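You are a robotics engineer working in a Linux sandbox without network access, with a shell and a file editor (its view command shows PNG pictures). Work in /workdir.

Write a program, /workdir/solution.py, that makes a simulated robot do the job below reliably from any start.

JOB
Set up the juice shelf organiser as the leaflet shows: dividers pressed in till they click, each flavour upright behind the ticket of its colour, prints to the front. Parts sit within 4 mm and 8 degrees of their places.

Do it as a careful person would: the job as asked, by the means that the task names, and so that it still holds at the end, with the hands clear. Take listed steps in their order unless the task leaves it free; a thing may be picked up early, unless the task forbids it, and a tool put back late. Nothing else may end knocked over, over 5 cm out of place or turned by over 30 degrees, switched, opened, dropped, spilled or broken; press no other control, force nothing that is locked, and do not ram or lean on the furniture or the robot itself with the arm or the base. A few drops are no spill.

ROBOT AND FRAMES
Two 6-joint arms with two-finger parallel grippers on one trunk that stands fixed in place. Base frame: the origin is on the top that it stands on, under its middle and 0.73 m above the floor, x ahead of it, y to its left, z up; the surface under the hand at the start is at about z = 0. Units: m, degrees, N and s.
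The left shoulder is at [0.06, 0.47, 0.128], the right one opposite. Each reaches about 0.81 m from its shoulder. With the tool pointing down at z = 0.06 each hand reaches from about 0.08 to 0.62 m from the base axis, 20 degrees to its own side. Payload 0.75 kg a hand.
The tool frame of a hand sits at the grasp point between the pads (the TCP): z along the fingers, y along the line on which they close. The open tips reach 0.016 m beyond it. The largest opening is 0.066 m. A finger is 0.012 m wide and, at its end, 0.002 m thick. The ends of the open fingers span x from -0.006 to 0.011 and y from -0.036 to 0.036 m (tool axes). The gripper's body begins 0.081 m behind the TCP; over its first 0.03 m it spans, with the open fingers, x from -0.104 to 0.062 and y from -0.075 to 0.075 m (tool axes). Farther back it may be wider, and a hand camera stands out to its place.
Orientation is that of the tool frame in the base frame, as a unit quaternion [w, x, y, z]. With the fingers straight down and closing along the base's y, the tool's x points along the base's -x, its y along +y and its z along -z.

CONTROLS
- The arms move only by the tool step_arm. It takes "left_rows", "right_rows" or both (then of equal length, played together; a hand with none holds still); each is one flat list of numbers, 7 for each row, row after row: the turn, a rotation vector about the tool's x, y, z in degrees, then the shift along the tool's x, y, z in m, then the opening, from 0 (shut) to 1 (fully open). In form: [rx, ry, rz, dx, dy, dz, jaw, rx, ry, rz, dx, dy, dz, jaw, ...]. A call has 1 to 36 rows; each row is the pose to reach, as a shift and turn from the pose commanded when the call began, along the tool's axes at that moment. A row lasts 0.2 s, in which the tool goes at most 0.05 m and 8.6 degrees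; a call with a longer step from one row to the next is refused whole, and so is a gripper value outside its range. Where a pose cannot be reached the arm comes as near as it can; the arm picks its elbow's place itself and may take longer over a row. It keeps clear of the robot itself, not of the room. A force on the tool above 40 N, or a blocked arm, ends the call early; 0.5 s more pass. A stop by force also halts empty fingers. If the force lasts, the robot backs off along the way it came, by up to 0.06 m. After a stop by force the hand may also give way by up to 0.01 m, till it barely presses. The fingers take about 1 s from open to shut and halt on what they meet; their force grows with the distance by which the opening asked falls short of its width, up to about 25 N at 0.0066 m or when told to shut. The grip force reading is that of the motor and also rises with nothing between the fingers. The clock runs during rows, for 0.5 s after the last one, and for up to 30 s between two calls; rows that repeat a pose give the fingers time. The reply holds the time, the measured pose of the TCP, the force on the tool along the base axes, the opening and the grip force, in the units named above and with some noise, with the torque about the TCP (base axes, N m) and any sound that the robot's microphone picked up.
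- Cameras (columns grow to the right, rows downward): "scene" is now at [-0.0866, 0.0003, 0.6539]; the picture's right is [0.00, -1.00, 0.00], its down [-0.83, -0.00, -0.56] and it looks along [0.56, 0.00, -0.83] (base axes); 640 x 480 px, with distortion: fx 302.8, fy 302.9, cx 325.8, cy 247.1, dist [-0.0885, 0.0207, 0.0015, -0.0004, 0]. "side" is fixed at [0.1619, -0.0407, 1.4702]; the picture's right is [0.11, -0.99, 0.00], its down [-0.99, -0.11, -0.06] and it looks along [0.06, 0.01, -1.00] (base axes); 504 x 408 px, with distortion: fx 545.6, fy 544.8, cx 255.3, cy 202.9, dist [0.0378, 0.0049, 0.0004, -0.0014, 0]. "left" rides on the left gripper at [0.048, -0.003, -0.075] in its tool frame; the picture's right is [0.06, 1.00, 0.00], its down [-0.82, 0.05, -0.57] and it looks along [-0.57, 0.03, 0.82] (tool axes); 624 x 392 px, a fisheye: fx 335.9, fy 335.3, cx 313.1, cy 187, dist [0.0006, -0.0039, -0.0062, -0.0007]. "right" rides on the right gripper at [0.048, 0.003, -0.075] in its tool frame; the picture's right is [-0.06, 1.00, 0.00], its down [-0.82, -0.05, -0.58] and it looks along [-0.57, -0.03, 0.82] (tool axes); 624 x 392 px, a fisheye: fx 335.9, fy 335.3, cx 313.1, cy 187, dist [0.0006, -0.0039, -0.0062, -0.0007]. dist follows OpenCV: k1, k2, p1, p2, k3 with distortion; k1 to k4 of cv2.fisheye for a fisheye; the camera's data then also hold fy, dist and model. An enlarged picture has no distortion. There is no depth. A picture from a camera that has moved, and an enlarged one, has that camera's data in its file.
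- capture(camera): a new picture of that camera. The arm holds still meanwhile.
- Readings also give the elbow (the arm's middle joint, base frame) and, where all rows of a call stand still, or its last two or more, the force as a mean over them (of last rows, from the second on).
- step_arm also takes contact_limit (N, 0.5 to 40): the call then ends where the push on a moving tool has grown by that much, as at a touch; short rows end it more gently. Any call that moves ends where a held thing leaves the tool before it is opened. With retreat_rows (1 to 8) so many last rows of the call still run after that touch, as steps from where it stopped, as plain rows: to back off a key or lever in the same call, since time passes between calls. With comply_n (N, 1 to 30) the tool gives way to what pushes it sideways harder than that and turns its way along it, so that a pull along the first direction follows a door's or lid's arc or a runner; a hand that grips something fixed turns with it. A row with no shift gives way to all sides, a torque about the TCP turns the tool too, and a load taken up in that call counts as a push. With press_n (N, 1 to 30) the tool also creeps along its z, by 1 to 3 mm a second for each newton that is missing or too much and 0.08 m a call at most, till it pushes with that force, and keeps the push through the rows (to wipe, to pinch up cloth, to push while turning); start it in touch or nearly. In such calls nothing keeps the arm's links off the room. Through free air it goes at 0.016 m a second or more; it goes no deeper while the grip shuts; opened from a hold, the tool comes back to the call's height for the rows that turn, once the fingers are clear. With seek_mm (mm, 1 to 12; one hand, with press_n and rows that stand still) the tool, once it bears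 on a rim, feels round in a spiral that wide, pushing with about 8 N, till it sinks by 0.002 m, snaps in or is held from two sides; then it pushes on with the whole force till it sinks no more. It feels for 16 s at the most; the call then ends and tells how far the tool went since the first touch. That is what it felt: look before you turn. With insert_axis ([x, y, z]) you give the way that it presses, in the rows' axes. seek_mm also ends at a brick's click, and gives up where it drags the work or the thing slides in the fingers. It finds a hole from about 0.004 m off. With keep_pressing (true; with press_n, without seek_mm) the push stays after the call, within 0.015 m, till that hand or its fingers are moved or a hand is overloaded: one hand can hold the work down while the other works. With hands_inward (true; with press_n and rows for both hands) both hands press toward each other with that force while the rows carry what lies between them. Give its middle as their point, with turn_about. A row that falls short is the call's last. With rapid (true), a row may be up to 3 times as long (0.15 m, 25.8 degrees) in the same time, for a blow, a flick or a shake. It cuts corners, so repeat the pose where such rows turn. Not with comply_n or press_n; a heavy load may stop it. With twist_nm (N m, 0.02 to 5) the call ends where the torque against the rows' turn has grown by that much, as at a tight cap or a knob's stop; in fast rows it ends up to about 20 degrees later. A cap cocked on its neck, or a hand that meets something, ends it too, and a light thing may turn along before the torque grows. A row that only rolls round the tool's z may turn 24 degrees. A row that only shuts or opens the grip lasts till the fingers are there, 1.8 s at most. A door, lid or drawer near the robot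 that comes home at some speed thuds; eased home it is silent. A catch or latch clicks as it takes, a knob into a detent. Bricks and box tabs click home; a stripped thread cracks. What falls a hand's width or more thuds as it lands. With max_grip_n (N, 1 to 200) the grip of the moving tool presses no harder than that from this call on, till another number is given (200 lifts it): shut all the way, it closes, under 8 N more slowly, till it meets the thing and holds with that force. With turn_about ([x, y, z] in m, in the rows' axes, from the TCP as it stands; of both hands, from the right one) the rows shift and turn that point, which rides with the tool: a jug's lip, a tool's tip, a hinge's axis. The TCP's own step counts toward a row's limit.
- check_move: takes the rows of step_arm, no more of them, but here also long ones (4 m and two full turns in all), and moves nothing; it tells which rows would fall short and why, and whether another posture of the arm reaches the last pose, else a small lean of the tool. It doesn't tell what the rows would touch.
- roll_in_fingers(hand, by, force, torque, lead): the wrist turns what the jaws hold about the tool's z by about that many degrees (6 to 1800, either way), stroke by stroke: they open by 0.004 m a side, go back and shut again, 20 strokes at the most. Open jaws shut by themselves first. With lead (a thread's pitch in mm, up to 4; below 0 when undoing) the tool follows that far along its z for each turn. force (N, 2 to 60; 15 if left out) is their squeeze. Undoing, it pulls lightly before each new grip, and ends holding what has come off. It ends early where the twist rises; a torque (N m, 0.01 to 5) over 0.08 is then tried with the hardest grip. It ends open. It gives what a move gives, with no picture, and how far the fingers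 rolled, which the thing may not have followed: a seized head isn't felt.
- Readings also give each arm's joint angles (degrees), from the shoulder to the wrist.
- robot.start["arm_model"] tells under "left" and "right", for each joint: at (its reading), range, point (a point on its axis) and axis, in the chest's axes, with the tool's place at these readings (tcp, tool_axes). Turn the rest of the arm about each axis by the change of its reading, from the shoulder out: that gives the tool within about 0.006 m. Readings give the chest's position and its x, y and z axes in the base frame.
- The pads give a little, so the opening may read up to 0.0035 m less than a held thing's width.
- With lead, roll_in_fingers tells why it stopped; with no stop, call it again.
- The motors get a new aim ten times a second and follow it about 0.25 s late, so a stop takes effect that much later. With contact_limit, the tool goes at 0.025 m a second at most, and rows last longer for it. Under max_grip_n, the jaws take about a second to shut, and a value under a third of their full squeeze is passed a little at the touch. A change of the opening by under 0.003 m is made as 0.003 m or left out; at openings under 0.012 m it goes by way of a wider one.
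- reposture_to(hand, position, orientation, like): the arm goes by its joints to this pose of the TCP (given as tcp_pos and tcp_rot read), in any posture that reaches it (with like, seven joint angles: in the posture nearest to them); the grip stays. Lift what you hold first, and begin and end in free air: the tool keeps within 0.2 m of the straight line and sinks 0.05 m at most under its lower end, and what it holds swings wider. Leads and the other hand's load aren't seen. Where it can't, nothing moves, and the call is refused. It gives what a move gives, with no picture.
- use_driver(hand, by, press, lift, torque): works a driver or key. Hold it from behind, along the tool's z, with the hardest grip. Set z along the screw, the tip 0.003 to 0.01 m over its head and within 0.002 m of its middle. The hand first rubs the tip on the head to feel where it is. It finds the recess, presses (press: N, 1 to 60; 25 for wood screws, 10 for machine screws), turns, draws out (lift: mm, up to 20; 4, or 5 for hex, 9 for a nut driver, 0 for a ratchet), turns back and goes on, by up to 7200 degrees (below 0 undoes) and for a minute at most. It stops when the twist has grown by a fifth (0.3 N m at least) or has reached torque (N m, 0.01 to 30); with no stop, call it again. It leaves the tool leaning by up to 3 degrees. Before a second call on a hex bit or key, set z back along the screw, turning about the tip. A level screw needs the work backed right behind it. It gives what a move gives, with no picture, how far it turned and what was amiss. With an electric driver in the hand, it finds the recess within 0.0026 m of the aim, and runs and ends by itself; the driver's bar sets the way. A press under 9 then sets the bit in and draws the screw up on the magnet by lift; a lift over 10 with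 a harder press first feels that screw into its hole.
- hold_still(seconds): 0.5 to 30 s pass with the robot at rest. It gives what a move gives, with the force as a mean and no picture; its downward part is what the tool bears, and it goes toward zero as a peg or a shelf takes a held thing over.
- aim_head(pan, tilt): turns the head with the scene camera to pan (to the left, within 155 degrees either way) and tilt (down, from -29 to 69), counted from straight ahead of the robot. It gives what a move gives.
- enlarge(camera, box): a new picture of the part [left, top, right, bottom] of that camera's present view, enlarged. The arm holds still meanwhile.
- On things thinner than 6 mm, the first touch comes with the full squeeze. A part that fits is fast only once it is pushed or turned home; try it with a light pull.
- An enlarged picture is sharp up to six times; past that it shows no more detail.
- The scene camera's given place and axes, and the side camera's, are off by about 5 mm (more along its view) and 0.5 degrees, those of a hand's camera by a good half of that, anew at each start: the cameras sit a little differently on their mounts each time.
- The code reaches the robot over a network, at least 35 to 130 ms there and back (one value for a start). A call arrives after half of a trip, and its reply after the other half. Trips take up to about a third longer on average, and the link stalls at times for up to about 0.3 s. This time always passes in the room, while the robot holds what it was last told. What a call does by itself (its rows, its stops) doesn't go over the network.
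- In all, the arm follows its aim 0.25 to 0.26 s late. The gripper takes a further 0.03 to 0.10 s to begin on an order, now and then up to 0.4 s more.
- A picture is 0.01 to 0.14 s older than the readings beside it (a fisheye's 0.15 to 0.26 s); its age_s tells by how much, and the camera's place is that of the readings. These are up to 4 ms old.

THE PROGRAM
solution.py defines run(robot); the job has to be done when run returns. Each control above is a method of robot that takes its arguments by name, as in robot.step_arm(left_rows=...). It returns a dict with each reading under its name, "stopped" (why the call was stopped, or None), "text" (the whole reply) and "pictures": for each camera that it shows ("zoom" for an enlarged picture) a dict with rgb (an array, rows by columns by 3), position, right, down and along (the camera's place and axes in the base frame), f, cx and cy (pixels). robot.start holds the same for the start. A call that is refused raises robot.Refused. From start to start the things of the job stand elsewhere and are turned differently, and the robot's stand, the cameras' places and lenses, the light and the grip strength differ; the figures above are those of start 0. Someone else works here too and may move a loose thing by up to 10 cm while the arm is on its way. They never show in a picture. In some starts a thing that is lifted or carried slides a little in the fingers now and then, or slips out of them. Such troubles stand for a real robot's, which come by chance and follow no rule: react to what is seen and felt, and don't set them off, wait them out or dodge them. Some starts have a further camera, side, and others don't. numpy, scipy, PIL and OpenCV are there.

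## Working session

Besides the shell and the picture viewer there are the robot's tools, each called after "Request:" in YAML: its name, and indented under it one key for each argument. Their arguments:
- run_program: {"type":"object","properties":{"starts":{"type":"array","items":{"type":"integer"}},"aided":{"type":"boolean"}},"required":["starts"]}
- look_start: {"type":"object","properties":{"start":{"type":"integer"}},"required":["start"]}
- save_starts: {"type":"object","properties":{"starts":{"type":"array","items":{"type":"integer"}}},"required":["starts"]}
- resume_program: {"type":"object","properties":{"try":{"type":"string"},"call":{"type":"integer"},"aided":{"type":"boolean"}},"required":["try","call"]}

Start 0 reads:
time: 0.0
left_tcp_pos: [0.3604, 0.2124, 0.216]
left_tcp_rot: [-0.005, 0.0, 1.0, 0.003]
left_force: [0.0, -0.4, 0.0]
left_ft_torque: [-0.01, -0.01, 0.02]
left_gripper_width: 0.066
left_grasp_force: 0.1
left_joint angles: [40.6, 7.5, 0.0, 82.8, 0.1, 90.4, 40.5]
left_elbow: [0.1351, 0.4061, 0.4179]
right_tcp_pos: [0.343, -0.0859, 0.2148]
right_tcp_rot: [-0.005, -0.002, 1.0, -0.005]
right_force: [-0.6, -0.7, -0.4]
right_ft_torque: [0.02, 0.02, 0.01]
right_gripper_width: 0.066
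right_grasp_force: 0.0
right_joint angles: [53.6, 25.5, 0.0, 56.6, 0.1, 98.7, 53.4]
right_elbow: [0.1691, -0.3229, 0.3729]
chest position: [0.0001, -0.0, 0.1279]
chest axes: [[1.0, 0.0004, 0.0], [-0.0004, 1.0, 0.0], [0.0, 0.0, 1.0]]
head pan, tilt: [0.3, 55.6]
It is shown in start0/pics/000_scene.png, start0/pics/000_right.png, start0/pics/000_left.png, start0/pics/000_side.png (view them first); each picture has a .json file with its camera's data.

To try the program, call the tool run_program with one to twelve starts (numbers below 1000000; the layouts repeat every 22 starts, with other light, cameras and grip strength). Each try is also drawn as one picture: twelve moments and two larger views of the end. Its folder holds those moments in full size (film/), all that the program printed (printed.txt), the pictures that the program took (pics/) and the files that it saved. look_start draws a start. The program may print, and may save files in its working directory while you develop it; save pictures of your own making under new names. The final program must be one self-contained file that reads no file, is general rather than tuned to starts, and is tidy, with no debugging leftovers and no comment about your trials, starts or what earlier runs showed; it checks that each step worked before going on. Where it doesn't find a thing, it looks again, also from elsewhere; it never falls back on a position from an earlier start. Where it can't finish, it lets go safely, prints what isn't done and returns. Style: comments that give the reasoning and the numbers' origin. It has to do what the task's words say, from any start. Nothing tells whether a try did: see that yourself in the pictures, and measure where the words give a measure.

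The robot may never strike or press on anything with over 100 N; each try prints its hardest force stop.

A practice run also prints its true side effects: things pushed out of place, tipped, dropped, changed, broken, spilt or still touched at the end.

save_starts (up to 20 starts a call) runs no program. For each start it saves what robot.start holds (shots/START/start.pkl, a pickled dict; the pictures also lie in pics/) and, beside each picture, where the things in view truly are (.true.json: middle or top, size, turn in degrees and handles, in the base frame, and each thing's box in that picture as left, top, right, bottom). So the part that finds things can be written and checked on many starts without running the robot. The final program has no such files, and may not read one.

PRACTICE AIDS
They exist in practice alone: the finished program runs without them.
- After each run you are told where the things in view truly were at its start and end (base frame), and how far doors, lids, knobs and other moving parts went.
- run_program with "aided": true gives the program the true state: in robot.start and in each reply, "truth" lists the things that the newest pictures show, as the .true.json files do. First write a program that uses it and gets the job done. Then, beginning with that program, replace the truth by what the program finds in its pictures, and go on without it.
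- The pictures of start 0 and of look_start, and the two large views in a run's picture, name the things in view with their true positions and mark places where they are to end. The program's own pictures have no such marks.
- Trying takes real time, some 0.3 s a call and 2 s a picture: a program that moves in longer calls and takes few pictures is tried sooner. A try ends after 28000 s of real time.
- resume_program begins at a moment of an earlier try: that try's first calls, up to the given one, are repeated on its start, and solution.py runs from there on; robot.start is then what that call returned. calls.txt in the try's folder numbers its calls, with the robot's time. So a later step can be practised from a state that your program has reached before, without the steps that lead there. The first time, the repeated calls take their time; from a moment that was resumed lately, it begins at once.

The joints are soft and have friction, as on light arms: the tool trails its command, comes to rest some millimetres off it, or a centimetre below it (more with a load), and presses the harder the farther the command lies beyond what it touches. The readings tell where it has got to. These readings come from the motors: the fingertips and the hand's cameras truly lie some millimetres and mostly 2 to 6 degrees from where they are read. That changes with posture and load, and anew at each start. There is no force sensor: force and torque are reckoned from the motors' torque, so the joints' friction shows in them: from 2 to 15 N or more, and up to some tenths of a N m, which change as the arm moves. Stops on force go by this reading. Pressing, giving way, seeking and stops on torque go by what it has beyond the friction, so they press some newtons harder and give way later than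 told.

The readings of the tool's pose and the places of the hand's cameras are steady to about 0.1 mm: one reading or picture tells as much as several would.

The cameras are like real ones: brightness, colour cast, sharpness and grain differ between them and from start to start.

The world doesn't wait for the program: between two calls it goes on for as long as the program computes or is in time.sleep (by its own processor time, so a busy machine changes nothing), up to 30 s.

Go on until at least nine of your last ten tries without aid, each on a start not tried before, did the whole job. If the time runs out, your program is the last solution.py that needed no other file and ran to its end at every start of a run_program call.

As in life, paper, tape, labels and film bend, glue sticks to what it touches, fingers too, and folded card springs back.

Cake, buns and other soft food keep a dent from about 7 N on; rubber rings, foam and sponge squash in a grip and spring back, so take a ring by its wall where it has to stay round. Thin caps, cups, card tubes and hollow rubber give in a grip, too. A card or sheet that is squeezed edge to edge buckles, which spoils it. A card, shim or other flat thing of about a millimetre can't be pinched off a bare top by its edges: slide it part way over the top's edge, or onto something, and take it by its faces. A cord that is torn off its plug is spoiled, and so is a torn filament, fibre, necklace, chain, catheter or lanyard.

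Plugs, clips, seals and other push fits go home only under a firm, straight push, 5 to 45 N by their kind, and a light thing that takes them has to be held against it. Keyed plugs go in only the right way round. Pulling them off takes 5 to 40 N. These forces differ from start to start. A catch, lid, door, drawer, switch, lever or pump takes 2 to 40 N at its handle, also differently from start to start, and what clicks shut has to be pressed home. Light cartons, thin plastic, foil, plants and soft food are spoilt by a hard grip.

```bash
cd /workdir; ls -laR . | head -50; cat start0/pics/*.json; nproc; free -g; python3 -c "import cv2, scipy, numpy; print(cv2.__version__, scipy.__version__, numpy.__version__)"
```

```text
.:
total 16
drwxr-xr-x  4 agent agent 4096 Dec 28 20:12 .
drwxr-xr-x 22 root  root  4096 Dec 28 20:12 ..
drwxr-xr-x  2 agent agent 4096 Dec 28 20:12 pics
drwxr-xr-x  3 agent agent 4096 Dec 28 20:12 start0

./pics:
total 8
drwxr-xr-x 2 agent agent 4096 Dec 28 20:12 .
drwxr-xr-x 4 agent agent 4096 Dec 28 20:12 ..

./start0:
total 12
drwxr-xr-x 3 agent agent 4096 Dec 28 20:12 .
drwxr-xr-x 4 agent agent 4096 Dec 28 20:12 ..
drwxr-xr-x 2 agent agent 4096 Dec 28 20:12 pics

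./start0/pics:
total 1396
drwxr-xr-x 2 agent agent   4096 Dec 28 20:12 .
drwxr-xr-x 3 agent agent   4096 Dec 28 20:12 ..
-rw-r--r-- 1 agent agent    275 Jan  1  1970 000_left.json
-rw-r--r-- 1 agent agent 347827 Jan  1  1970 000_left.png
-rw-r--r-- 1 agent agent    279 Jan  1  1970 000_right.json
-rw-r--r-- 1 agent agent 350238 Jan  1  1970 000_right.png
-rw-r--r-- 1 agent agent    274 Jan  1  1970 000_scene.json
-rw-r--r-- 1 agent agent 424407 Jan  1  1970 000_scene.png
-rw-r--r-- 1 agent agent    277 Jan  1  1970 000_side.json
-rw-r--r-- 1 agent agent 274544 Jan  1  1970 000_side.png
{"position": [0.3133, 0.2087, 0.2937], "right": [-0.0597, 0.9982, 0.0068], "down": [0.8228, 0.0454, 0.5665], "along": [0.5652, 0.0394, -0.824], "f": 335.9, "cx": 313.1, "cy": 187.0, "fy": 335.3, "dist": [0.0006, -0.0039, -0.0062, -0.0007], "model": "fisheye", "age_s": 0.159}{"position": [0.2951, -0.0818, 0.2903], "right": [0.0568, 0.9983, -0.0112], "down": [0.8225, -0.0405, 0.5673], "along": [0.5659, -0.0415, -0.8234], "f": 335.9, "cx": 313.1, "cy": 187.0, "fy": 335.3, "dist": [0.0006, -0.0039, -0.0062, -0.0007], "model": "fisheye", "age_s": 0.191}{"position": [-0.0866, 0.0003, 0.6539], "right": [0.0048, -1.0, 0.0], "down": [-0.8255, -0.004, -0.5645], "along": [0.5644, 0.0027, -0.8255], "f": 302.8, "cx": 325.8, "cy": 247.1, "fy": 302.9, "dist": [-0.0885, 0.0207, 0.0015, -0.0004, 0], "model": "radial", "age_s": 0.034}{"position": [0.1619, -0.0407, 1.4702], "right": [0.1079, -0.9942, 0.0], "down": [-0.9923, -0.1077, -0.0611], "along": [0.0607, 0.0066, -0.9981], "f": 545.6, "cx": 255.3, "cy": 202.9, "fy": 544.8, "dist": [0.0378, 0.0049, 0.0004, -0.0014, 0], "model": "radial", "age_s": 0.046}2
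               total        used        free      shared  buff/cache   available
Mem:               3           0           3           0           0           3
Swap:              0           0           0
4.12.0 1.16.1 2.3.5
```

View /workdir/start0/pics/000_scene.png

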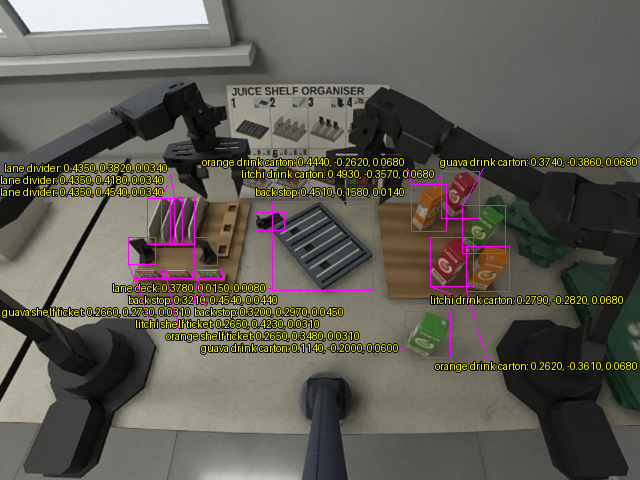

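View /workdir/start0/pics/000_right.png

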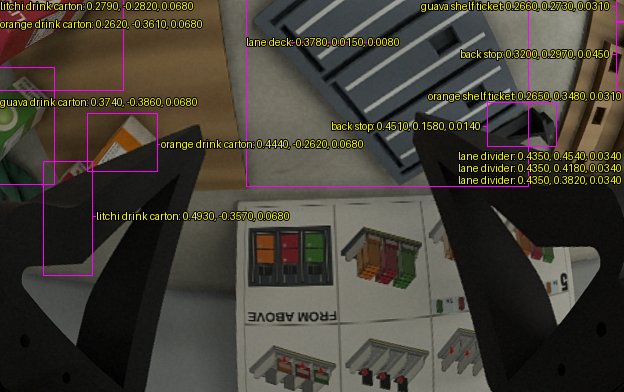

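View /workdir/start0/pics/000_left.png

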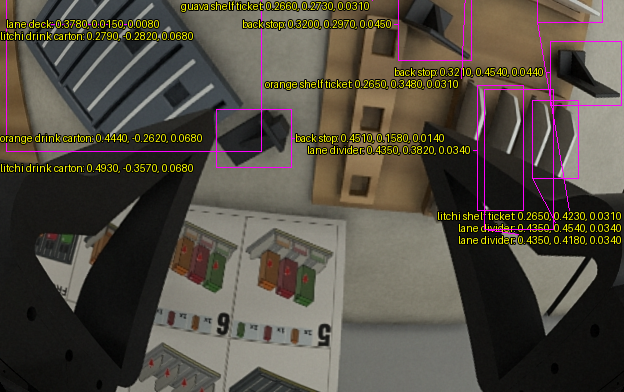

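View /workdir/start0/pics/000_side.png

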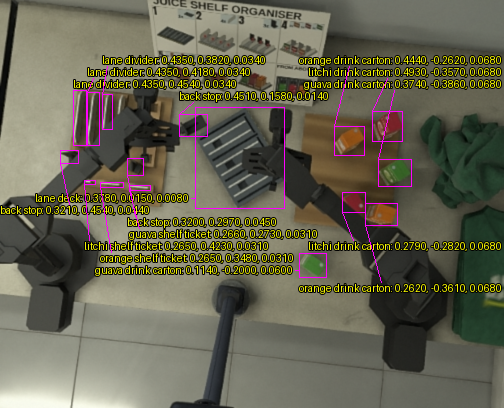

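Request:
save_starts:
  starts: [0,1,2,3,4,5,6,7,8,9,10,11,12,13,14,15,16,17,18,19]

```text
shots/0: start.pkl, pics/000_scene.true.json, pics/000_right.true.json, pics/000_left.true.json, pics/000_side.true.json
shots/1: start.pkl, pics/000_scene.true.json, pics/000_right.true.json, pics/000_left.true.json, pics/000_side.true.json
shots/2: start.pkl, pics/000_scene.true.json, pics/000_right.true.json, pics/000_left.true.json, pics/000_side.true.json
shots/3: start.pkl, pics/000_scene.true.json, pics/000_right.true.json, pics/000_left.true.json, pics/000_side.true.json
shots/4: start.pkl, pics/000_scene.true.json, pics/000_right.true.json, pics/000_left.true.json, pics/000_side.true.json
shots/5: start.pkl, pics/000_scene.true.json, pics/000_right.true.json, pics/000_left.true.json, pics/000_side.true.json
shots/6: start.pkl, pics/000_scene.true.json, pics/000_right.true.json, pics/000_left.true.json, pics/000_side.true.json
shots/7: start.pkl, pics/000_scene.true.json, pics/000_right.true.json, pics/000_left.true.json, pics/000_side.true.json
shots/8: start.pkl, pics/000_scene.true.json, pics/000_right.true.json, pics/000_left.true.json, pics/000_side.true.json
shots/9: start.pkl, pics/000_scene.true.json, pics/000_right.true.json, pics/000_left.true.json, pics/000_side.true.json
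shots/10: start.pkl, pics/000_scene.true.json, pics/000_right.true.json, pics/000_left.true.json, pics/000_side.true.json
shots/11: start.pkl, pics/000_scene.true.json, pics/000_right.true.json, pics/000_left.true.json, pics/000_side.true.json
shots/12: start.pkl, pics/000_scene.true.json, pics/000_right.true.json, pics/000_left.true.json, pics/000_side.true.json
shots/13: start.pkl, pics/000_scene.true.json, pics/000_right.true.json, pics/000_left.true.json, pics/000_side.true.json
shots/14: start.pkl, pics/000_scene.true.json, pics/000_right.true.json, pics/000_left.true.json, pics/000_side.true.json
shots/15: start.pkl, pics/000_scene.true.json, pics/000_right.true.json, pics/000_left.true.json, pics/000_side.true.json
shots/16: start.pkl, pics/000_scene.true.json, pics/000_right.true.json, pics/000_left.true.json, pics/000_side.true.json
shots/17: start.pkl, pics/000_scene.true.json, pics/000_right.true.json, pics/000_left.true.json, pics/000_side.true.json
shots/18: start.pkl, pics/000_scene.true.json, pics/000_right.true.json, pics/000_left.true.json, pics/000_side.true.json
shots/19: start.pkl, pics/000_scene.true.json, pics/000_right.true.json, pics/000_left.true.json, pics/000_side.true.json
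```

Request:
save_starts:
  starts: [20,21]

```text
shots/20: start.pkl, pics/000_scene.true.json, pics/000_right.true.json, pics/000_left.true.json, pics/000_side.true.json
shots/21: start.pkl, pics/000_scene.true.json, pics/000_right.true.json, pics/000_left.true.json, pics/000_side.true.json
```

```bash
cd /workdir; ls shots/0 shots/0/pics; cat shots/0/pics/000_side.true.json; echo; python3 -c "
import pickle,pprint
s=pickle.load(open('shots/0/start.pkl','rb'))
for k,v in s.items():
    if k=='pictures':
        for c,p in v.items(): print(c,{a:(b.shape if hasattr(b,'shape') else b) for a,b in p.items()})
    else: print(k, v)
"
```

```text
shots/0:
pics
start.pkl

shots/0/pics:
000_left.json
000_left.png
000_left.true.json
000_right.json
000_right.png
000_right.true.json
000_scene.json
000_scene.png
000_scene.true.json
000_side.json
000_side.png
000_side.true.json
{"time_s": 0.0, "things": [{"name": "lane deck", "centre": [0.378, 0.015, 0.008], "size": [0.224, 0.16, 0.016], "yaw": 37.0, "tilt": 0, "foot_top_z": [0.0, 0.016], "box": [195, 107, 284, 208]}, {"name": "back stop", "centre": [0.321, 0.454, 0.044], "size": [0.036, 0.028, 0.072], "yaw": 106.0, "tilt": 0, "foot_top_z": [0.008, 0.081], "box": [60, 150, 78, 163]}, {"name": "back stop", "centre": [0.451, 0.158, 0.014], "size": [0.036, 0.028, 0.072], "yaw": 35.0, "tilt": 90, "foot_top_z": [0.0, 0.028], "box": [179, 114, 207, 136]}, {"name": "back stop", "centre": [0.32, 0.297, 0.045], "size": [0.036, 0.028, 0.072], "yaw": 70.0, "tilt": 5, "foot_top_z": [0.007, 0.082], "box": [127, 158, 143, 175]}, {"name": "guava shelf ticket", "centre": [0.266, 0.273, 0.031], "size": [0.05, 0.004, 0.046], "yaw": -90.0, "tilt": 0, "foot_top_z": [0.008, 0.054], "box": [129, 185, 150, 190]}, {"name": "litchi shelf ticket", "centre":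 [0.265, 0.423, 0.031], "size": [0.05, 0.004, 0.046], "yaw": -90.0, "tilt": 0, "foot_top_z": [0.008, 0.054], "box": [84, 180, 95, 184]}, {"name": "orange shelf ticket", "centre": [0.265, 0.348, 0.031], "size": [0.05, 0.004, 0.046], "yaw": -90.0, "tilt": 0, "foot_top_z": [0.008, 0.054], "box": [100, 182, 123, 187]}, {"name": "guava drink carton", "centre": [0.114, -0.2, 0.06], "size": [0.047, 0.038, 0.12], "yaw": -117.0, "tilt": 0, "foot_top_z": [0.0, 0.12], "box": [299, 253, 326, 277]}, {"name": "litchi drink carton", "centre": [0.279, -0.282, 0.068], "size": [0.047, 0.038, 0.12], "yaw": -147.0, "tilt": 0, "foot_top_z": [0.008, 0.128], "box": [342, 192, 365, 212]}, {"name": "orange drink carton", "centre": [0.262, -0.361, 0.068], "size": [0.047, 0.038, 0.12], "yaw": 76.0, "tilt": 0, "foot_top_z": [0.008, 0.128], "box": [365, 203, 397, 225]}, {"name": "guava drink carton", "centre": [0.374, -0.386, 0.068], "size": [0.047, 0.038, 0.12], "yaw": 38.0, "tilt": 0, "foot_top_z": [0.008, 0.128], "box": [378, 159, 411, 186]}, {"name": "litchi drink carton", "centre": [0.493, -0.357, 0.068], "size": [0.047, 0.038, 0.12], "yaw": 26.0, "tilt": 0, "foot_top_z": [0.008, 0.128], "box": [372, 111, 402, 141]}, {"name": "orange drink carton", "centre": [0.444, -0.262, 0.068], "size": [0.047, 0.038, 0.12], "yaw": -56.0, "tilt": 0, "foot_top_z": [0.008, 0.128], "box": [334, 126, 364, 155]}, {"name": "lane divider", "centre": [0.435, 0.454, 0.034], "size": [0.004, 0.14, 0.052], "yaw": -90.0, "tilt": 0, "foot_top_z": [0.008, 0.06], "box": [73, 90, 86, 145]}, {"name": "lane divider", "centre": [0.435, 0.418, 0.034], "size": [0.004, 0.14, 0.052], "yaw": -90.0, "tilt": 0, "foot_top_z": [0.008, 0.06], "box": [87, 92, 99, 145]}, {"name": "lane divider", "centre": [0.435, 0.382, 0.034], "size": [0.004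, 0.14, 0.052], "yaw": -90.0, "tilt": 0, "foot_top_z": [0.008, 0.06], "box": [102, 94, 112, 129]}]}
stopped None
text time: 0.0
left_tcp_pos: [0.3604, 0.2124, 0.216]
left_tcp_rot: [-0.005, 0.0, 1.0, 0.003]
left_force: [0.0, -0.4, 0.0]
left_ft_torque: [-0.01, -0.01, 0.02]
left_gripper_width: 0.066
left_grasp_force: 0.1
left_joint angles: [40.6, 7.5, 0.0, 82.8, 0.1, 90.4, 40.5]
left_elbow: [0.1351, 0.4061, 0.4179]
right_tcp_pos: [0.343, -0.0859, 0.2148]
right_tcp_rot: [-0.005, -0.002, 1.0, -0.005]
right_force: [-0.6, -0.7, -0.4]
right_ft_torque: [0.02, 0.02, 0.01]
right_gripper_width: 0.066
right_grasp_force: 0.0
right_joint angles: [53.6, 25.5, 0.0, 56.6, 0.1, 98.7, 53.4]
right_elbow: [0.1691, -0.3229, 0.3729]
chest position: [0.0001, -0.0, 0.1279]
chest axes: [[1.0, 0.0004, 0.0], [-0.0004, 1.0, 0.0], [0.0, 0.0, 1.0]]
head pan, tilt: [0.3, 55.6]
time 0.0
left_tcp_pos [0.3604, 0.2124, 0.216]
left_tcp_rot [-0.005, 0.0, 1.0, 0.003]
left_force [0.0, -0.4, 0.0]
left_ft_torque [-0.01, -0.01, 0.02]
left_gripper_width 0.066
left_grasp_force 0.1
left_joint angles [40.6, 7.5, 0.0, 82.8, 0.1, 90.4, 40.5]
left_elbow [0.1351, 0.4061, 0.4179]
right_tcp_pos [0.343, -0.0859, 0.2148]
right_tcp_rot [-0.005, -0.002, 1.0, -0.005]
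right_force [-0.6, -0.7, -0.4]
right_ft_torque [0.02, 0.02, 0.01]
right_gripper_width 0.066
right_grasp_force 0.0
right_joint angles [53.6, 25.5, 0.0, 56.6, 0.1, 98.7, 53.4]
right_elbow [0.1691, -0.3229, 0.3729]
chest position [0.0001, -0.0, 0.1279]
chest axes [[1.0, 0.0004, 0.0], [-0.0004, 1.0, 0.0], [0.0, 0.0, 1.0]]
head pan, tilt [0.3, 55.6]
scene {'position': (3,), 'right': (3,), 'down': (3,), 'along': (3,), 'f': 302.8, 'cx': 325.8, 'cy': 247.1, 'fy': 302.9, 'dist': (5,), 'model': 'radial', 'age_s': 0.034, 'rgb': (480, 640, 3)}
right {'position': (3,), 'right': (3,), 'down': (3,), 'along': (3,), 'f': 335.9, 'cx': 313.1, 'cy': 187.0, 'fy': 335.3, 'dist': (4,), 'model': 'fisheye', 'age_s': 0.191, 'rgb': (392, 624, 3)}
left {'position': (3,), 'right': (3,), 'down': (3,), 'along': (3,), 'f': 335.9, 'cx': 313.1, 'cy': 187.0, 'fy': 335.3, 'dist': (4,), 'model': 'fisheye', 'age_s': 0.159, 'rgb': (392, 624, 3)}
side {'position': (3,), 'right': (3,), 'down': (3,), 'along': (3,), 'f': 545.6, 'cx': 255.3, 'cy': 202.9, 'fy': 544.8, 'dist': (5,), 'model': 'radial', 'age_s': 0.046, 'rgb': (408, 504, 3)}
arm_model {'left': {'at': [40.58, 7.53, 0.0, 82.81, 0.13, 90.4, 40.53], 'range': [[-175.0, 175.0], [-104.0, 70.0], [0.0, 0.0], [2.0, 178.0], [-175.0, 175.0], [-105.0, 126.0], [-175.0, 175.0]], 'point': [[0.06, 0.47, -0.048], [0.06, 0.47, 0.0], [0.06, 0.47, 0.0], [0.1347, 0.406, 0.2896], [0.2866, 0.2759, 0.2885], [0.3625, 0.2109, 0.2879], [0.3614, 0.2116, 0.1831]], 'axis': [[0.0, 0.0, -1.0], [0.6505, 0.7595, 0.0], [0.0, 0.0, 0.0], [0.6505, 0.7595, 0.0], [-0.7595, 0.6505, 0.0059], [0.6505, 0.7595, -0.0022], [0.0113, -0.0067, 0.9999]], 'slides': [False, False, False, False, False, False, False], 'tcp': [0.3604, 0.2122, 0.0881], 'tool_axes': [[-0.9999, 0.0001, 0.0105], [0.0002, 1.0, 0.0067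], [-0.0105, 0.0067, -0.9999]]}, 'right': {'at': [53.56, 25.49, 0.0, 56.59, 0.14, 98.75, 53.39], 'range': [[-175.0, 175.0], [-104.0, 70.0], [0.0, 0.0], [2.0, 178.0], [-175.0, 175.0], [-105.0, 126.0], [-175.0, 175.0]], 'point': [[0.06, -0.47, -0.048], [0.06, -0.47, 0.0], [0.06, -0.47, 0.0], [0.1686, -0.3229, 0.2452], [0.2863, -0.1636, 0.2728], [0.3451, -0.0839, 0.2866], [0.344, -0.0849, 0.1818]], 'axis': [[0.0, 0.0, 1.0], [-0.8044, 0.594, 0.0], [0.0, 0.0, 0.0], [-0.8044, 0.594, 0.0], [0.5884, 0.7968, 0.1379], [-0.8046, 0.5938, 0.0024], [-0.0104, -0.0101, -0.9999]], 'slides': [False, False, False, False, False, False, False], 'tcp': [0.3431, -0.0859, 0.0869], 'tool_axes': [[-1.0, -0.0025, 0.0097], [-0.0026, 0.9999, -0.0101], [-0.0097, -0.0101, -0.9999]]}}
```

```bash
cd /workdir; mkdir -p v; cat > mont.py <<'E'
import cv2,numpy as np,sys
def mont(files,out,cols=2,scale=1.0,crop=None,labels=None):
    ims=[]
    for i,f in enumerate(files):
        im=cv2.imread(f) if isinstance(f,str) else f
        if crop: im=im[crop[1]:crop[3],crop[0]:crop[2]]
        im=cv2.resize(im,None,fx=scale,fy=scale,interpolation=cv2.INTER_CUBIC if scale>1 else cv2.INTER_AREA)
        lab=labels[i] if labels else (f[-28:] if isinstance(f,str) else str(i))
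        im=im.copy();cv2.putText(im,str(lab),(3,14),0,0.45,(0,255,255),1)
        ims.append(im)
    h=max(i.shape[0] for i in ims);w=max(i.shape[1] for i in ims)
    rows=(len(ims)+cols-1)//cols
    o=np.zeros((rows*h,cols*w,3),np.uint8)
    for i,im in enumerate(ims):
        o[i//cols*h:i//cols*h+im.shape[0],i%cols*w:i%cols*w+im.shape[1]]=im
    cv2.imwrite(out,o)
if __name__=='__main__':
    mont(sys.argv[4:],sys.argv[1],int(sys.argv[2]),float(sys.argv[3]))
E
python3 -c "
from mont import *
for k in range(3):
    r=list(range(k*8,min(22,k*8+8)))
    mont([f'shots/{i}/pics/000_scene.png' for i in r],f'v/sc{k}.png',2,1.5,(40,70,600,380),r)
"
python3 - <<'E'
import json,glob
for i in range(22):
    T={}
    for f in glob.glob(f'/workdir/shots/{i}/pics/*.true.json'):
        for t in json.load(open(f))['things']:
            T[(t['name'],tuple(t['centre']))]=t
    print('---',i)
    print('; '.join(f"{t['name'].replace(' drink carton','C').replace(' shelf ticket','T').replace('lane ','')} {t['centre']} {t['yaw']:.0f}/{t['tilt']}" for k,t in sorted(T.items())))
E
```

```text
--- 0
back stop [0.32, 0.297, 0.045] 70/5; back stop [0.321, 0.454, 0.044] 106/0; back stop [0.451, 0.158, 0.014] 35/90; guavaC [0.114, -0.2, 0.06] -117/0; guavaC [0.374, -0.386, 0.068] 38/0; guavaT [0.266, 0.273, 0.031] -90/0; deck [0.378, 0.015, 0.008] 37/0; divider [0.435, 0.382, 0.034] -90/0; divider [0.435, 0.418, 0.034] -90/0; divider [0.435, 0.454, 0.034] -90/0; litchiC [0.279, -0.282, 0.068] -147/0; litchiC [0.493, -0.357, 0.068] 26/0; litchiT [0.265, 0.423, 0.031] -90/0; orangeC [0.262, -0.361, 0.068] 76/0; orangeC [0.444, -0.262, 0.068] -56/0; orangeT [0.265, 0.348, 0.031] -90/0
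--- 1
back stop [0.327, 0.419, 0.044] 66/0; back stop [0.344, 0.497, 0.036] 119/0; back stop [0.471, 0.161, 0.014] 8/90; guavaC [0.14, -0.096, 0.024] -26/90; guavaC [0.42, -0.4, 0.068] 52/0; guavaT [0.266, 0.272, 0.031] -88/0; deck [0.32, 0.041, 0.008] -61/0; divider [0.43, 0.457, 0.034] -88/0; divider [0.431, 0.421, 0.034] -88/0; divider [0.433, 0.385, 0.034] -88/0; litchiC [0.31, -0.376, 0.068] -68/0; litchiC [0.501, -0.381, 0.068] -36/0; litchiT [0.261, 0.422, 0.031] -88/0; orangeC [0.135, -0.342, 0.024] -16/90; orangeC [0.361, -0.221, 0.068] -91/0; orangeT [0.264, 0.347, 0.031] -88/0
--- 2
back stop [0.319, 0.422, 0.044] 91/0; back stop [0.399, 0.307, 0.044] 125/0; back stop [0.488, 0.285, 0.044] 135/0; guavaC [0.158, -0.165, 0.06] -119/0; guavaC [0.391, -0.156, 0.068] -59/0; guavaT [0.244, 0.3, 0.031] -99/0; deck [0.335, 0.042, 0.008] 19/0; divider [0.429, 0.38, 0.034] -99/0; divider [0.435, 0.416, 0.034] -99/0; divider [0.44, 0.451, 0.034] -99/0; litchiC [0.231, -0.343, 0.068] -162/0; litchiC [0.496, -0.381, 0.068] -20/0; litchiT [0.268, 0.448, 0.031] -99/0; orangeC [0.311, -0.214, 0.068] -91/0; orangeC [0.477, -0.254, 0.068] -66/0; orangeT [0.256, 0.374, 0.031] -99/0
--- 3
back stop [0.335, 0.207, 0.044] -139/0; back stop [0.408, 0.136, 0.044] 179/0; back stop [0.544, 0.275, 0.018] -144/90; guavaC [0.278, -0.353, 0.068] -28/0; guavaC [0.37, -0.305, 0.068] 20/0; guavaT [0.247, 0.155, 0.031] -76/0; deck [0.308, -0.088, 0.008] 3/0; divider [0.369, 0.37, 0.034] -76/0; divider [0.377, 0.335, 0.034] -76/0; divider [0.386, 0.3, 0.034] -76/0; litchiC [0.121, -0.281, 0.06] -34/0; litchiC [0.449, -0.411, 0.068] 151/0; litchiT [0.211, 0.3, 0.031] -76/0; orangeC [0.321, -0.411, 0.027] 168/90; orangeC [0.495, -0.278, 0.068] -81/0; orangeT [0.229, 0.228, 0.031] -76/0
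--- 4
back stop [0.27, 0.429, 0.044] 145/0; back stop [0.368, 0.125, 0.014] 3/90; back stop [0.489, 0.314, 0.036] -90/0; guavaC [0.065, -0.197, 0.06] 112/0; guavaC [0.296, -0.237, 0.068] -60/0; guavaT [0.215, 0.23, 0.031] -90/0; deck [0.27, 0.01, 0.008] -38/0; divider [0.385, 0.338, 0.034] -90/0; divider [0.385, 0.374, 0.034] -90/0; divider [0.385, 0.41, 0.034] -90/0; litchiC [0.095, -0.268, 0.019] 68/90; litchiC [0.417, -0.308, 0.068] -34/0; litchiT [0.215, 0.38, 0.031] -90/0; orangeC [0.253, -0.392, 0.068] 177/0; orangeC [0.46, -0.114, 0.024] -102/90; orangeT [0.215, 0.305, 0.031] -90/0
--- 5
back stop [0.323, 0.264, 0.044] 165/0; back stop [0.383, 0.108, 0.036] -166/0; back stop [0.505, 0.22, 0.045] 26/5; guavaC [0.4, -0.397, 0.032] 113/90; guavaC [0.442, -0.304, 0.068] -59/0; guavaT [0.261, 0.2, 0.031] -91/0; deck [0.403, -0.099, 0.008] -101/0; divider [0.434, 0.304, 0.034] -91/0; divider [0.435, 0.34, 0.034] -91/0; divider [0.435, 0.376, 0.034] -91/0; litchiC [0.075, -0.275, 0.06] 23/0; litchiC [0.41, -0.549, 0.024] 46/93; litchiT [0.265, 0.35, 0.031] -91/0; orangeC [0.265, -0.286, 0.068] 51/0; orangeC [0.354, -0.367, 0.068] 175/0; orangeT [0.263, 0.275, 0.031] -91/0
--- 6
back stop [0.359, 0.214, 0.022] 16/69; back stop [0.441, 0.35, 0.045] -35/4; back stop [0.45, 0.21, 0.014] -37/90; guavaC [0.106, -0.159, 0.06] 100/0; guavaC [0.464, -0.064, 0.019] -28/90; guavaT [0.256, 0.284, 0.031] -79/0; deck [0.303, 0.094, 0.008] 13/0; divider [0.388, 0.493, 0.034] -79/0; divider [0.395, 0.458, 0.034] -79/0; divider [0.402, 0.423, 0.034] -79/0; litchiC [0.178, -0.15, 0.06] -27/0; litchiC [0.371, -0.493, 0.027] 91/86; litchiT [0.227, 0.432, 0.031] -79/0; orangeC [0.27, -0.394, 0.068] -169/0; orangeC [0.493, -0.323, 0.068] 55/0; orangeT [0.241, 0.358, 0.031] -79/0
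--- 7
back stop [0.459, 0.55, 0.014] 174/90; back stop [0.505, 0.215, 0.036] 82/0; back stop [0.538, 0.5, 0.036] -88/0; guavaC [0.134, -0.296, 0.06] 65/0; guavaC [0.55, -0.481, 0.021] -142/90; guavaT [0.265, 0.28, 0.031] -90/0; deck [0.383, 0.0, 0.008] 172/0; divider [0.435, 0.388, 0.034] -90/0; divider [0.435, 0.424, 0.034] -90/0; divider [0.435, 0.46, 0.034] -90/0; litchiC [0.162, -0.178, 0.06] -9/0; litchiC [0.39, -0.069, 0.035] 10/90; litchiT [0.265, 0.43, 0.031] -90/0; orangeC [0.256, -0.171, 0.068] 99/0; orangeC [0.37, -0.325, 0.068] -15/0; orangeT [0.265, 0.355, 0.031] -90/0
--- 8
back stop [0.333, 0.206, 0.036] -147/0; back stop [0.41, 0.501, 0.036] -60/0; back stop [0.466, 0.319, 0.042] -94/33; guavaC [0.144, -0.249, 0.019] 119/90; guavaC [0.5, -0.294, 0.068] -92/0; guavaT [0.265, 0.28, 0.031] -90/0; deck [0.272, 0.015, 0.008] 69/0; divider [0.435, 0.388, 0.034] -90/0; divider [0.435, 0.424, 0.034] -90/0; divider [0.435, 0.46, 0.034] -90/0; litchiC [0.294, -0.393, 0.068] 83/0; litchiC [0.349, -0.274, 0.068] -66/0; litchiT [0.265, 0.43, 0.031] -90/0; orangeC [0.129, -0.325, 0.024] -3/90; orangeC [0.402, -0.178, 0.068] -122/0; orangeT [0.265, 0.355, 0.031] -90/0
--- 9
back stop [0.254, 0.297, 0.026] 58/90; back stop [0.306, 0.145, 0.024] -37/81; back stop [0.463, 0.257, 0.044] -19/0; guavaC [0.076, -0.312, 0.06] -148/0; guavaC [0.549, -0.266, 0.024] 29/90; guavaT [0.215, 0.23, 0.031] -90/0; deck [0.275, 0.034, 0.008] -7/0; divider [0.385, 0.338, 0.034] -90/0; divider [0.385, 0.374, 0.034] -90/0; divider [0.385, 0.41, 0.034] -90/0; litchiC [0.222, -0.217, 0.068] -106/0; litchiC [0.325, -0.188, 0.068] -48/0; litchiT [0.215, 0.38, 0.031] -90/0; orangeC [0.114, -0.242, 0.06] -174/0; orangeC [0.296, -0.423, 0.068] -153/0; orangeT [0.214, 0.305, 0.031] -90/3
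--- 10
back stop [0.343, 0.236, 0.044] -180/0; back stop [0.395, 0.076, 0.005] 175/113; back stop [0.495, 0.227, 0.044] -171/0; guavaC [0.269, -0.323, 0.068] 95/0; guavaC [0.598, -0.36, 0.019] 103/90; guavaT [0.251, 0.21, 0.031] -94/0; deck [0.339, -0.04, 0.008] -31/0; divider [0.429, 0.305, 0.034] -94/0; divider [0.431, 0.341, 0.034] -94/0; divider [0.434, 0.377, 0.034] -94/0; litchiC [0.16, -0.348, 0.06] -135/0; litchiC [0.5, -0.145, 0.019] 20/90; litchiT [0.262, 0.359, 0.031] -94/0; orangeC [0.272, -0.166, 0.024] 97/90; orangeC [0.407, -0.338, 0.068] 153/0; orangeT [0.257, 0.285, 0.031] -94/0
--- 11
back stop [0.274, 0.258, 0.045] -51/4; back stop [0.372, 0.258, 0.045] 32/4; back stop [0.495, 0.202, 0.018] 118/90; guavaC [0.107, -0.24, 0.06] 10/0; guavaC [0.297, -0.554, 0.028] 92/85; guavaT [0.215, 0.23, 0.031] -90/0; deck [0.287, -0.06, 0.008] 84/0; divider [0.385, 0.338, 0.034] -90/0; divider [0.385, 0.374, 0.034] -90/0; divider [0.385, 0.41, 0.034] -90/0; litchiC [0.21, -0.379, 0.068] 3/0; litchiC [0.425, -0.233, 0.068] 117/0; litchiT [0.215, 0.38, 0.031] -90/0; orangeC [0.255, -0.315, 0.068] 43/0; orangeC [0.422, -0.346, 0.068] -151/0; orangeT [0.215, 0.305, 0.031] -90/0
--- 12
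back stop [0.327, 0.332, 0.044] -76/0; back stop [0.344, 0.27, 0.046] -90/0; back stop [0.574, 0.324, 0.014] 69/90; guavaC [0.295, -0.451, 0.019] -178/90; guavaC [0.52, -0.296, 0.068] 71/0; guavaT [0.265, 0.28, 0.031] -90/0; deck [0.343, 0.044, 0.008] -80/0; divider [0.435, 0.388, 0.034] -90/0; divider [0.435, 0.424, 0.034] -90/0; divider [0.435, 0.46, 0.034] -90/0; litchiC [0.13, -0.293, 0.06] -134/0; litchiC [0.324, -0.289, 0.068] 171/0; litchiT [0.265, 0.43, 0.031] -90/0; orangeC [0.165, -0.173, 0.06] 60/0; orangeC [0.361, -0.364, 0.068] -172/0; orangeT [0.265, 0.355, 0.031] -90/0
--- 13
back stop [0.335, 0.206, 0.036] -161/0; back stop [0.405, 0.351, 0.042] -68/36; back stop [0.454, 0.262, 0.044] -105/0; guavaC [0.279, -0.152, 0.068] 138/0; guavaC [0.511, -0.331, 0.068] -169/0; guavaT [0.251, 0.288, 0.031] -82/0; deck [0.288, 0.062, 0.008] 16/0; divider [0.393, 0.49, 0.034] -82/0; divider [0.398, 0.455, 0.034] -82/0; divider [0.403, 0.419, 0.034] -82/0; litchiC [0.228, -0.312, 0.068] -170/0; litchiC [0.375, -0.346, 0.068] -20/0; litchiT [0.229, 0.436, 0.031] -82/0; orangeC [0.074, -0.143, 0.06] 64/0; orangeC [0.492, -0.18, 0.068] 70/0; orangeT [0.24, 0.362, 0.031] -82/0
--- 14
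back stop [0.331, 0.232, 0.041] -177/47; back stop [0.362, 0.147, 0.045] -117/5; back stop [0.441, 0.231, 0.042] 177/45; guavaC [0.465, -0.514, 0.023] 72/90; guavaC [0.481, -0.411, 0.068] 179/0; guavaT [0.219, 0.196, 0.031] -92/0; deck [0.375, -0.048, 0.008] 157/0; divider [0.392, 0.298, 0.034] -92/0; divider [0.394, 0.334, 0.034] -92/0; divider [0.395, 0.37, 0.034] -92/0; litchiC [0.19, -0.586, 0.019] -27/90; litchiC [0.331, -0.355, 0.068] 113/0; litchiT [0.224, 0.346, 0.031] -92/0; orangeC [0.206, -0.255, 0.068] 86/0; orangeC [0.392, -0.322, 0.068] -99/0; orangeT [0.221, 0.271, 0.031] -92/0
--- 15
back stop [0.325, 0.35, 0.044] -59/0; back stop [0.429, 0.32, 0.042] 171/46; back stop [0.484, 0.27, 0.046] -90/0; guavaC [0.241, -0.067, 0.03] -169/80; guavaC [0.324, -0.262, 0.068] 10/0; guavaT [0.265, 0.28, 0.031] -90/0; deck [0.316, 0.031, 0.008] -10/0; divider [0.435, 0.388, 0.034] -90/0; divider [0.435, 0.424, 0.034] -90/0; divider [0.435, 0.46, 0.034] -90/0; litchiC [0.174, -0.285, 0.06] -132/0; litchiC [0.477, -0.287, 0.068] -120/0; litchiT [0.265, 0.43, 0.031] -90/0; orangeC [0.131, -0.197, 0.06] -41/0; orangeC [0.45, -0.395, 0.068] 135/0; orangeT [0.265, 0.355, 0.031] -90/0
--- 16
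back stop [0.322, 0.358, 0.044] 70/0; back stop [0.336, 0.208, 0.036] -134/0; back stop [0.47, 0.208, 0.036] 164/0; guavaC [0.168, -0.145, 0.06] -175/0; guavaC [0.547, -0.497, 0.021] 5/90; guavaT [0.25, 0.326, 0.031] -96/0; deck [0.286, 0.014, 0.008] 88/0; divider [0.43, 0.415, 0.034] -96/0; divider [0.434, 0.451, 0.034] -96/0; divider [0.438, 0.487, 0.034] -96/0; litchiC [0.268, -0.234, 0.068] -30/0; litchiC [0.494, -0.165, 0.068] -117/0; litchiT [0.266, 0.475, 0.031] -96/0; orangeC [0.143, -0.333, 0.024] 41/90; orangeC [0.481, -0.312, 0.068] 61/0; orangeT [0.258, 0.4, 0.031] -96/0
--- 17
back stop [0.32, 0.32, 0.044] 160/0; back stop [0.321, 0.476, 0.044] -179/0; back stop [0.396, 0.323, 0.044] -23/0; guavaC [0.121, -0.32, 0.06] 50/0; guavaC [0.448, -0.169, 0.068] -10/0; guavaT [0.268, 0.288, 0.031] -88/0; deck [0.314, 0.021, 0.008] 159/0; divider [0.432, 0.473, 0.034] -88/0; divider [0.434, 0.437, 0.034] -88/0; divider [0.435, 0.401, 0.034] -88/0; litchiC [0.133, -0.144, 0.024] 160/90; litchiC [0.477, -0.277, 0.068] -25/0; litchiT [0.263, 0.438, 0.031] -88/0; orangeC [0.144, -0.22, 0.06] -8/0; orangeC [0.355, -0.267, 0.068] 18/0; orangeT [0.266, 0.363, 0.031] -88/0
--- 18
back stop [0.315, 0.342, 0.044] 78/0; back stop [0.4, 0.287, 0.043] -83/29; back stop [0.533, 0.312, 0.014] 169/90; guavaC [0.154, -0.196, 0.019] -48/90; guavaC [0.349, -0.36, 0.068] 33/0; guavaT [0.253, 0.237, 0.031] -87/0; deck [0.3, 0.044, 0.008] 24/0; divider [0.415, 0.425, 0.034] -87/0; divider [0.416, 0.389, 0.034] -87/0; divider [0.418, 0.353, 0.034] -87/0; litchiC [0.26, -0.388, 0.068] -42/0; litchiC [0.506, -0.391, 0.068] 68/0; litchiT [0.246, 0.387, 0.031] -87/0; orangeC [0.075, -0.239, 0.06] 53/0; orangeC [0.388, -0.067, 0.019] -29/90; orangeT [0.25, 0.312, 0.031] -87/0
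--- 19
back stop [0.332, 0.214, 0.036] -89/0; back stop [0.384, 0.238, 0.045] -151/5; back stop [0.463, 0.186, 0.014] -29/90; guavaC [0.25, -0.177, 0.068] -53/0; guavaC [0.349, -0.153, 0.068] 42/0; guavaT [0.263, 0.287, 0.031] -91/0; deck [0.301, 0.026, 0.008] -100/0; divider [0.436, 0.39, 0.034] -91/0; divider [0.437, 0.426, 0.034] -91/0; divider [0.438, 0.462, 0.034] -91/0; litchiC [0.272, -0.497, 0.024] -25/90; litchiC [0.496, -0.152, 0.068] -168/0; litchiT [0.267, 0.437, 0.031] -91/0; orangeC [0.225, -0.275, 0.068] 1/0; orangeC [0.385, -0.358, 0.068] -57/0; orangeT [0.265, 0.362, 0.031] -91/0
--- 20
back stop [0.267, 0.182, 0.044] 110/0; back stop [0.268, 0.295, 0.044] 116/0; back stop [0.436, 0.126, 0.018] 121/90; guavaC [0.269, -0.337, 0.068] -48/0; guavaC [0.383, -0.392, 0.068] 124/0; guavaT [0.215, 0.23, 0.031] -90/0; deck [0.237, -0.007, 0.008] 95/0; divider [0.385, 0.338, 0.034] -90/0; divider [0.385, 0.374, 0.034] -90/0; divider [0.385, 0.41, 0.034] -90/0; litchiC [0.178, -0.321, 0.068] -125/0; litchiC [0.287, -0.221, 0.068] -42/0; litchiT [0.215, 0.38, 0.031] -90/0; orangeC [0.18, -0.234, 0.068] 30/0; orangeC [0.465, -0.376, 0.068] -155/0; orangeT [0.215, 0.305, 0.031] -90/0
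--- 21
back stop [0.332, 0.261, 0.044] 93/0; back stop [0.352, 0.34, 0.044] -64/0; back stop [0.539, 0.338, 0.016] 123/93; guavaC [0.315, -0.294, 0.068] -13/0; guavaC [0.427, -0.474, 0.024] -32/90; guavaT [0.252, 0.311, 0.031] -90/0; deck [0.368, 0.048, 0.008] -93/0; divider [0.422, 0.418, 0.034] -90/0; divider [0.422, 0.454, 0.034] -90/0; divider [0.422, 0.49, 0.034] -90/0; litchiC [0.225, -0.299, 0.068] 92/0; litchiC [0.521, -0.056, 0.019] 176/90; litchiT [0.252, 0.461, 0.031] -90/0; orangeC [0.17, -0.173, 0.06] 164/0; orangeC [0.513, -0.295, 0.068] -58/0; orangeT [0.252, 0.386, 0.031] -90/0
```

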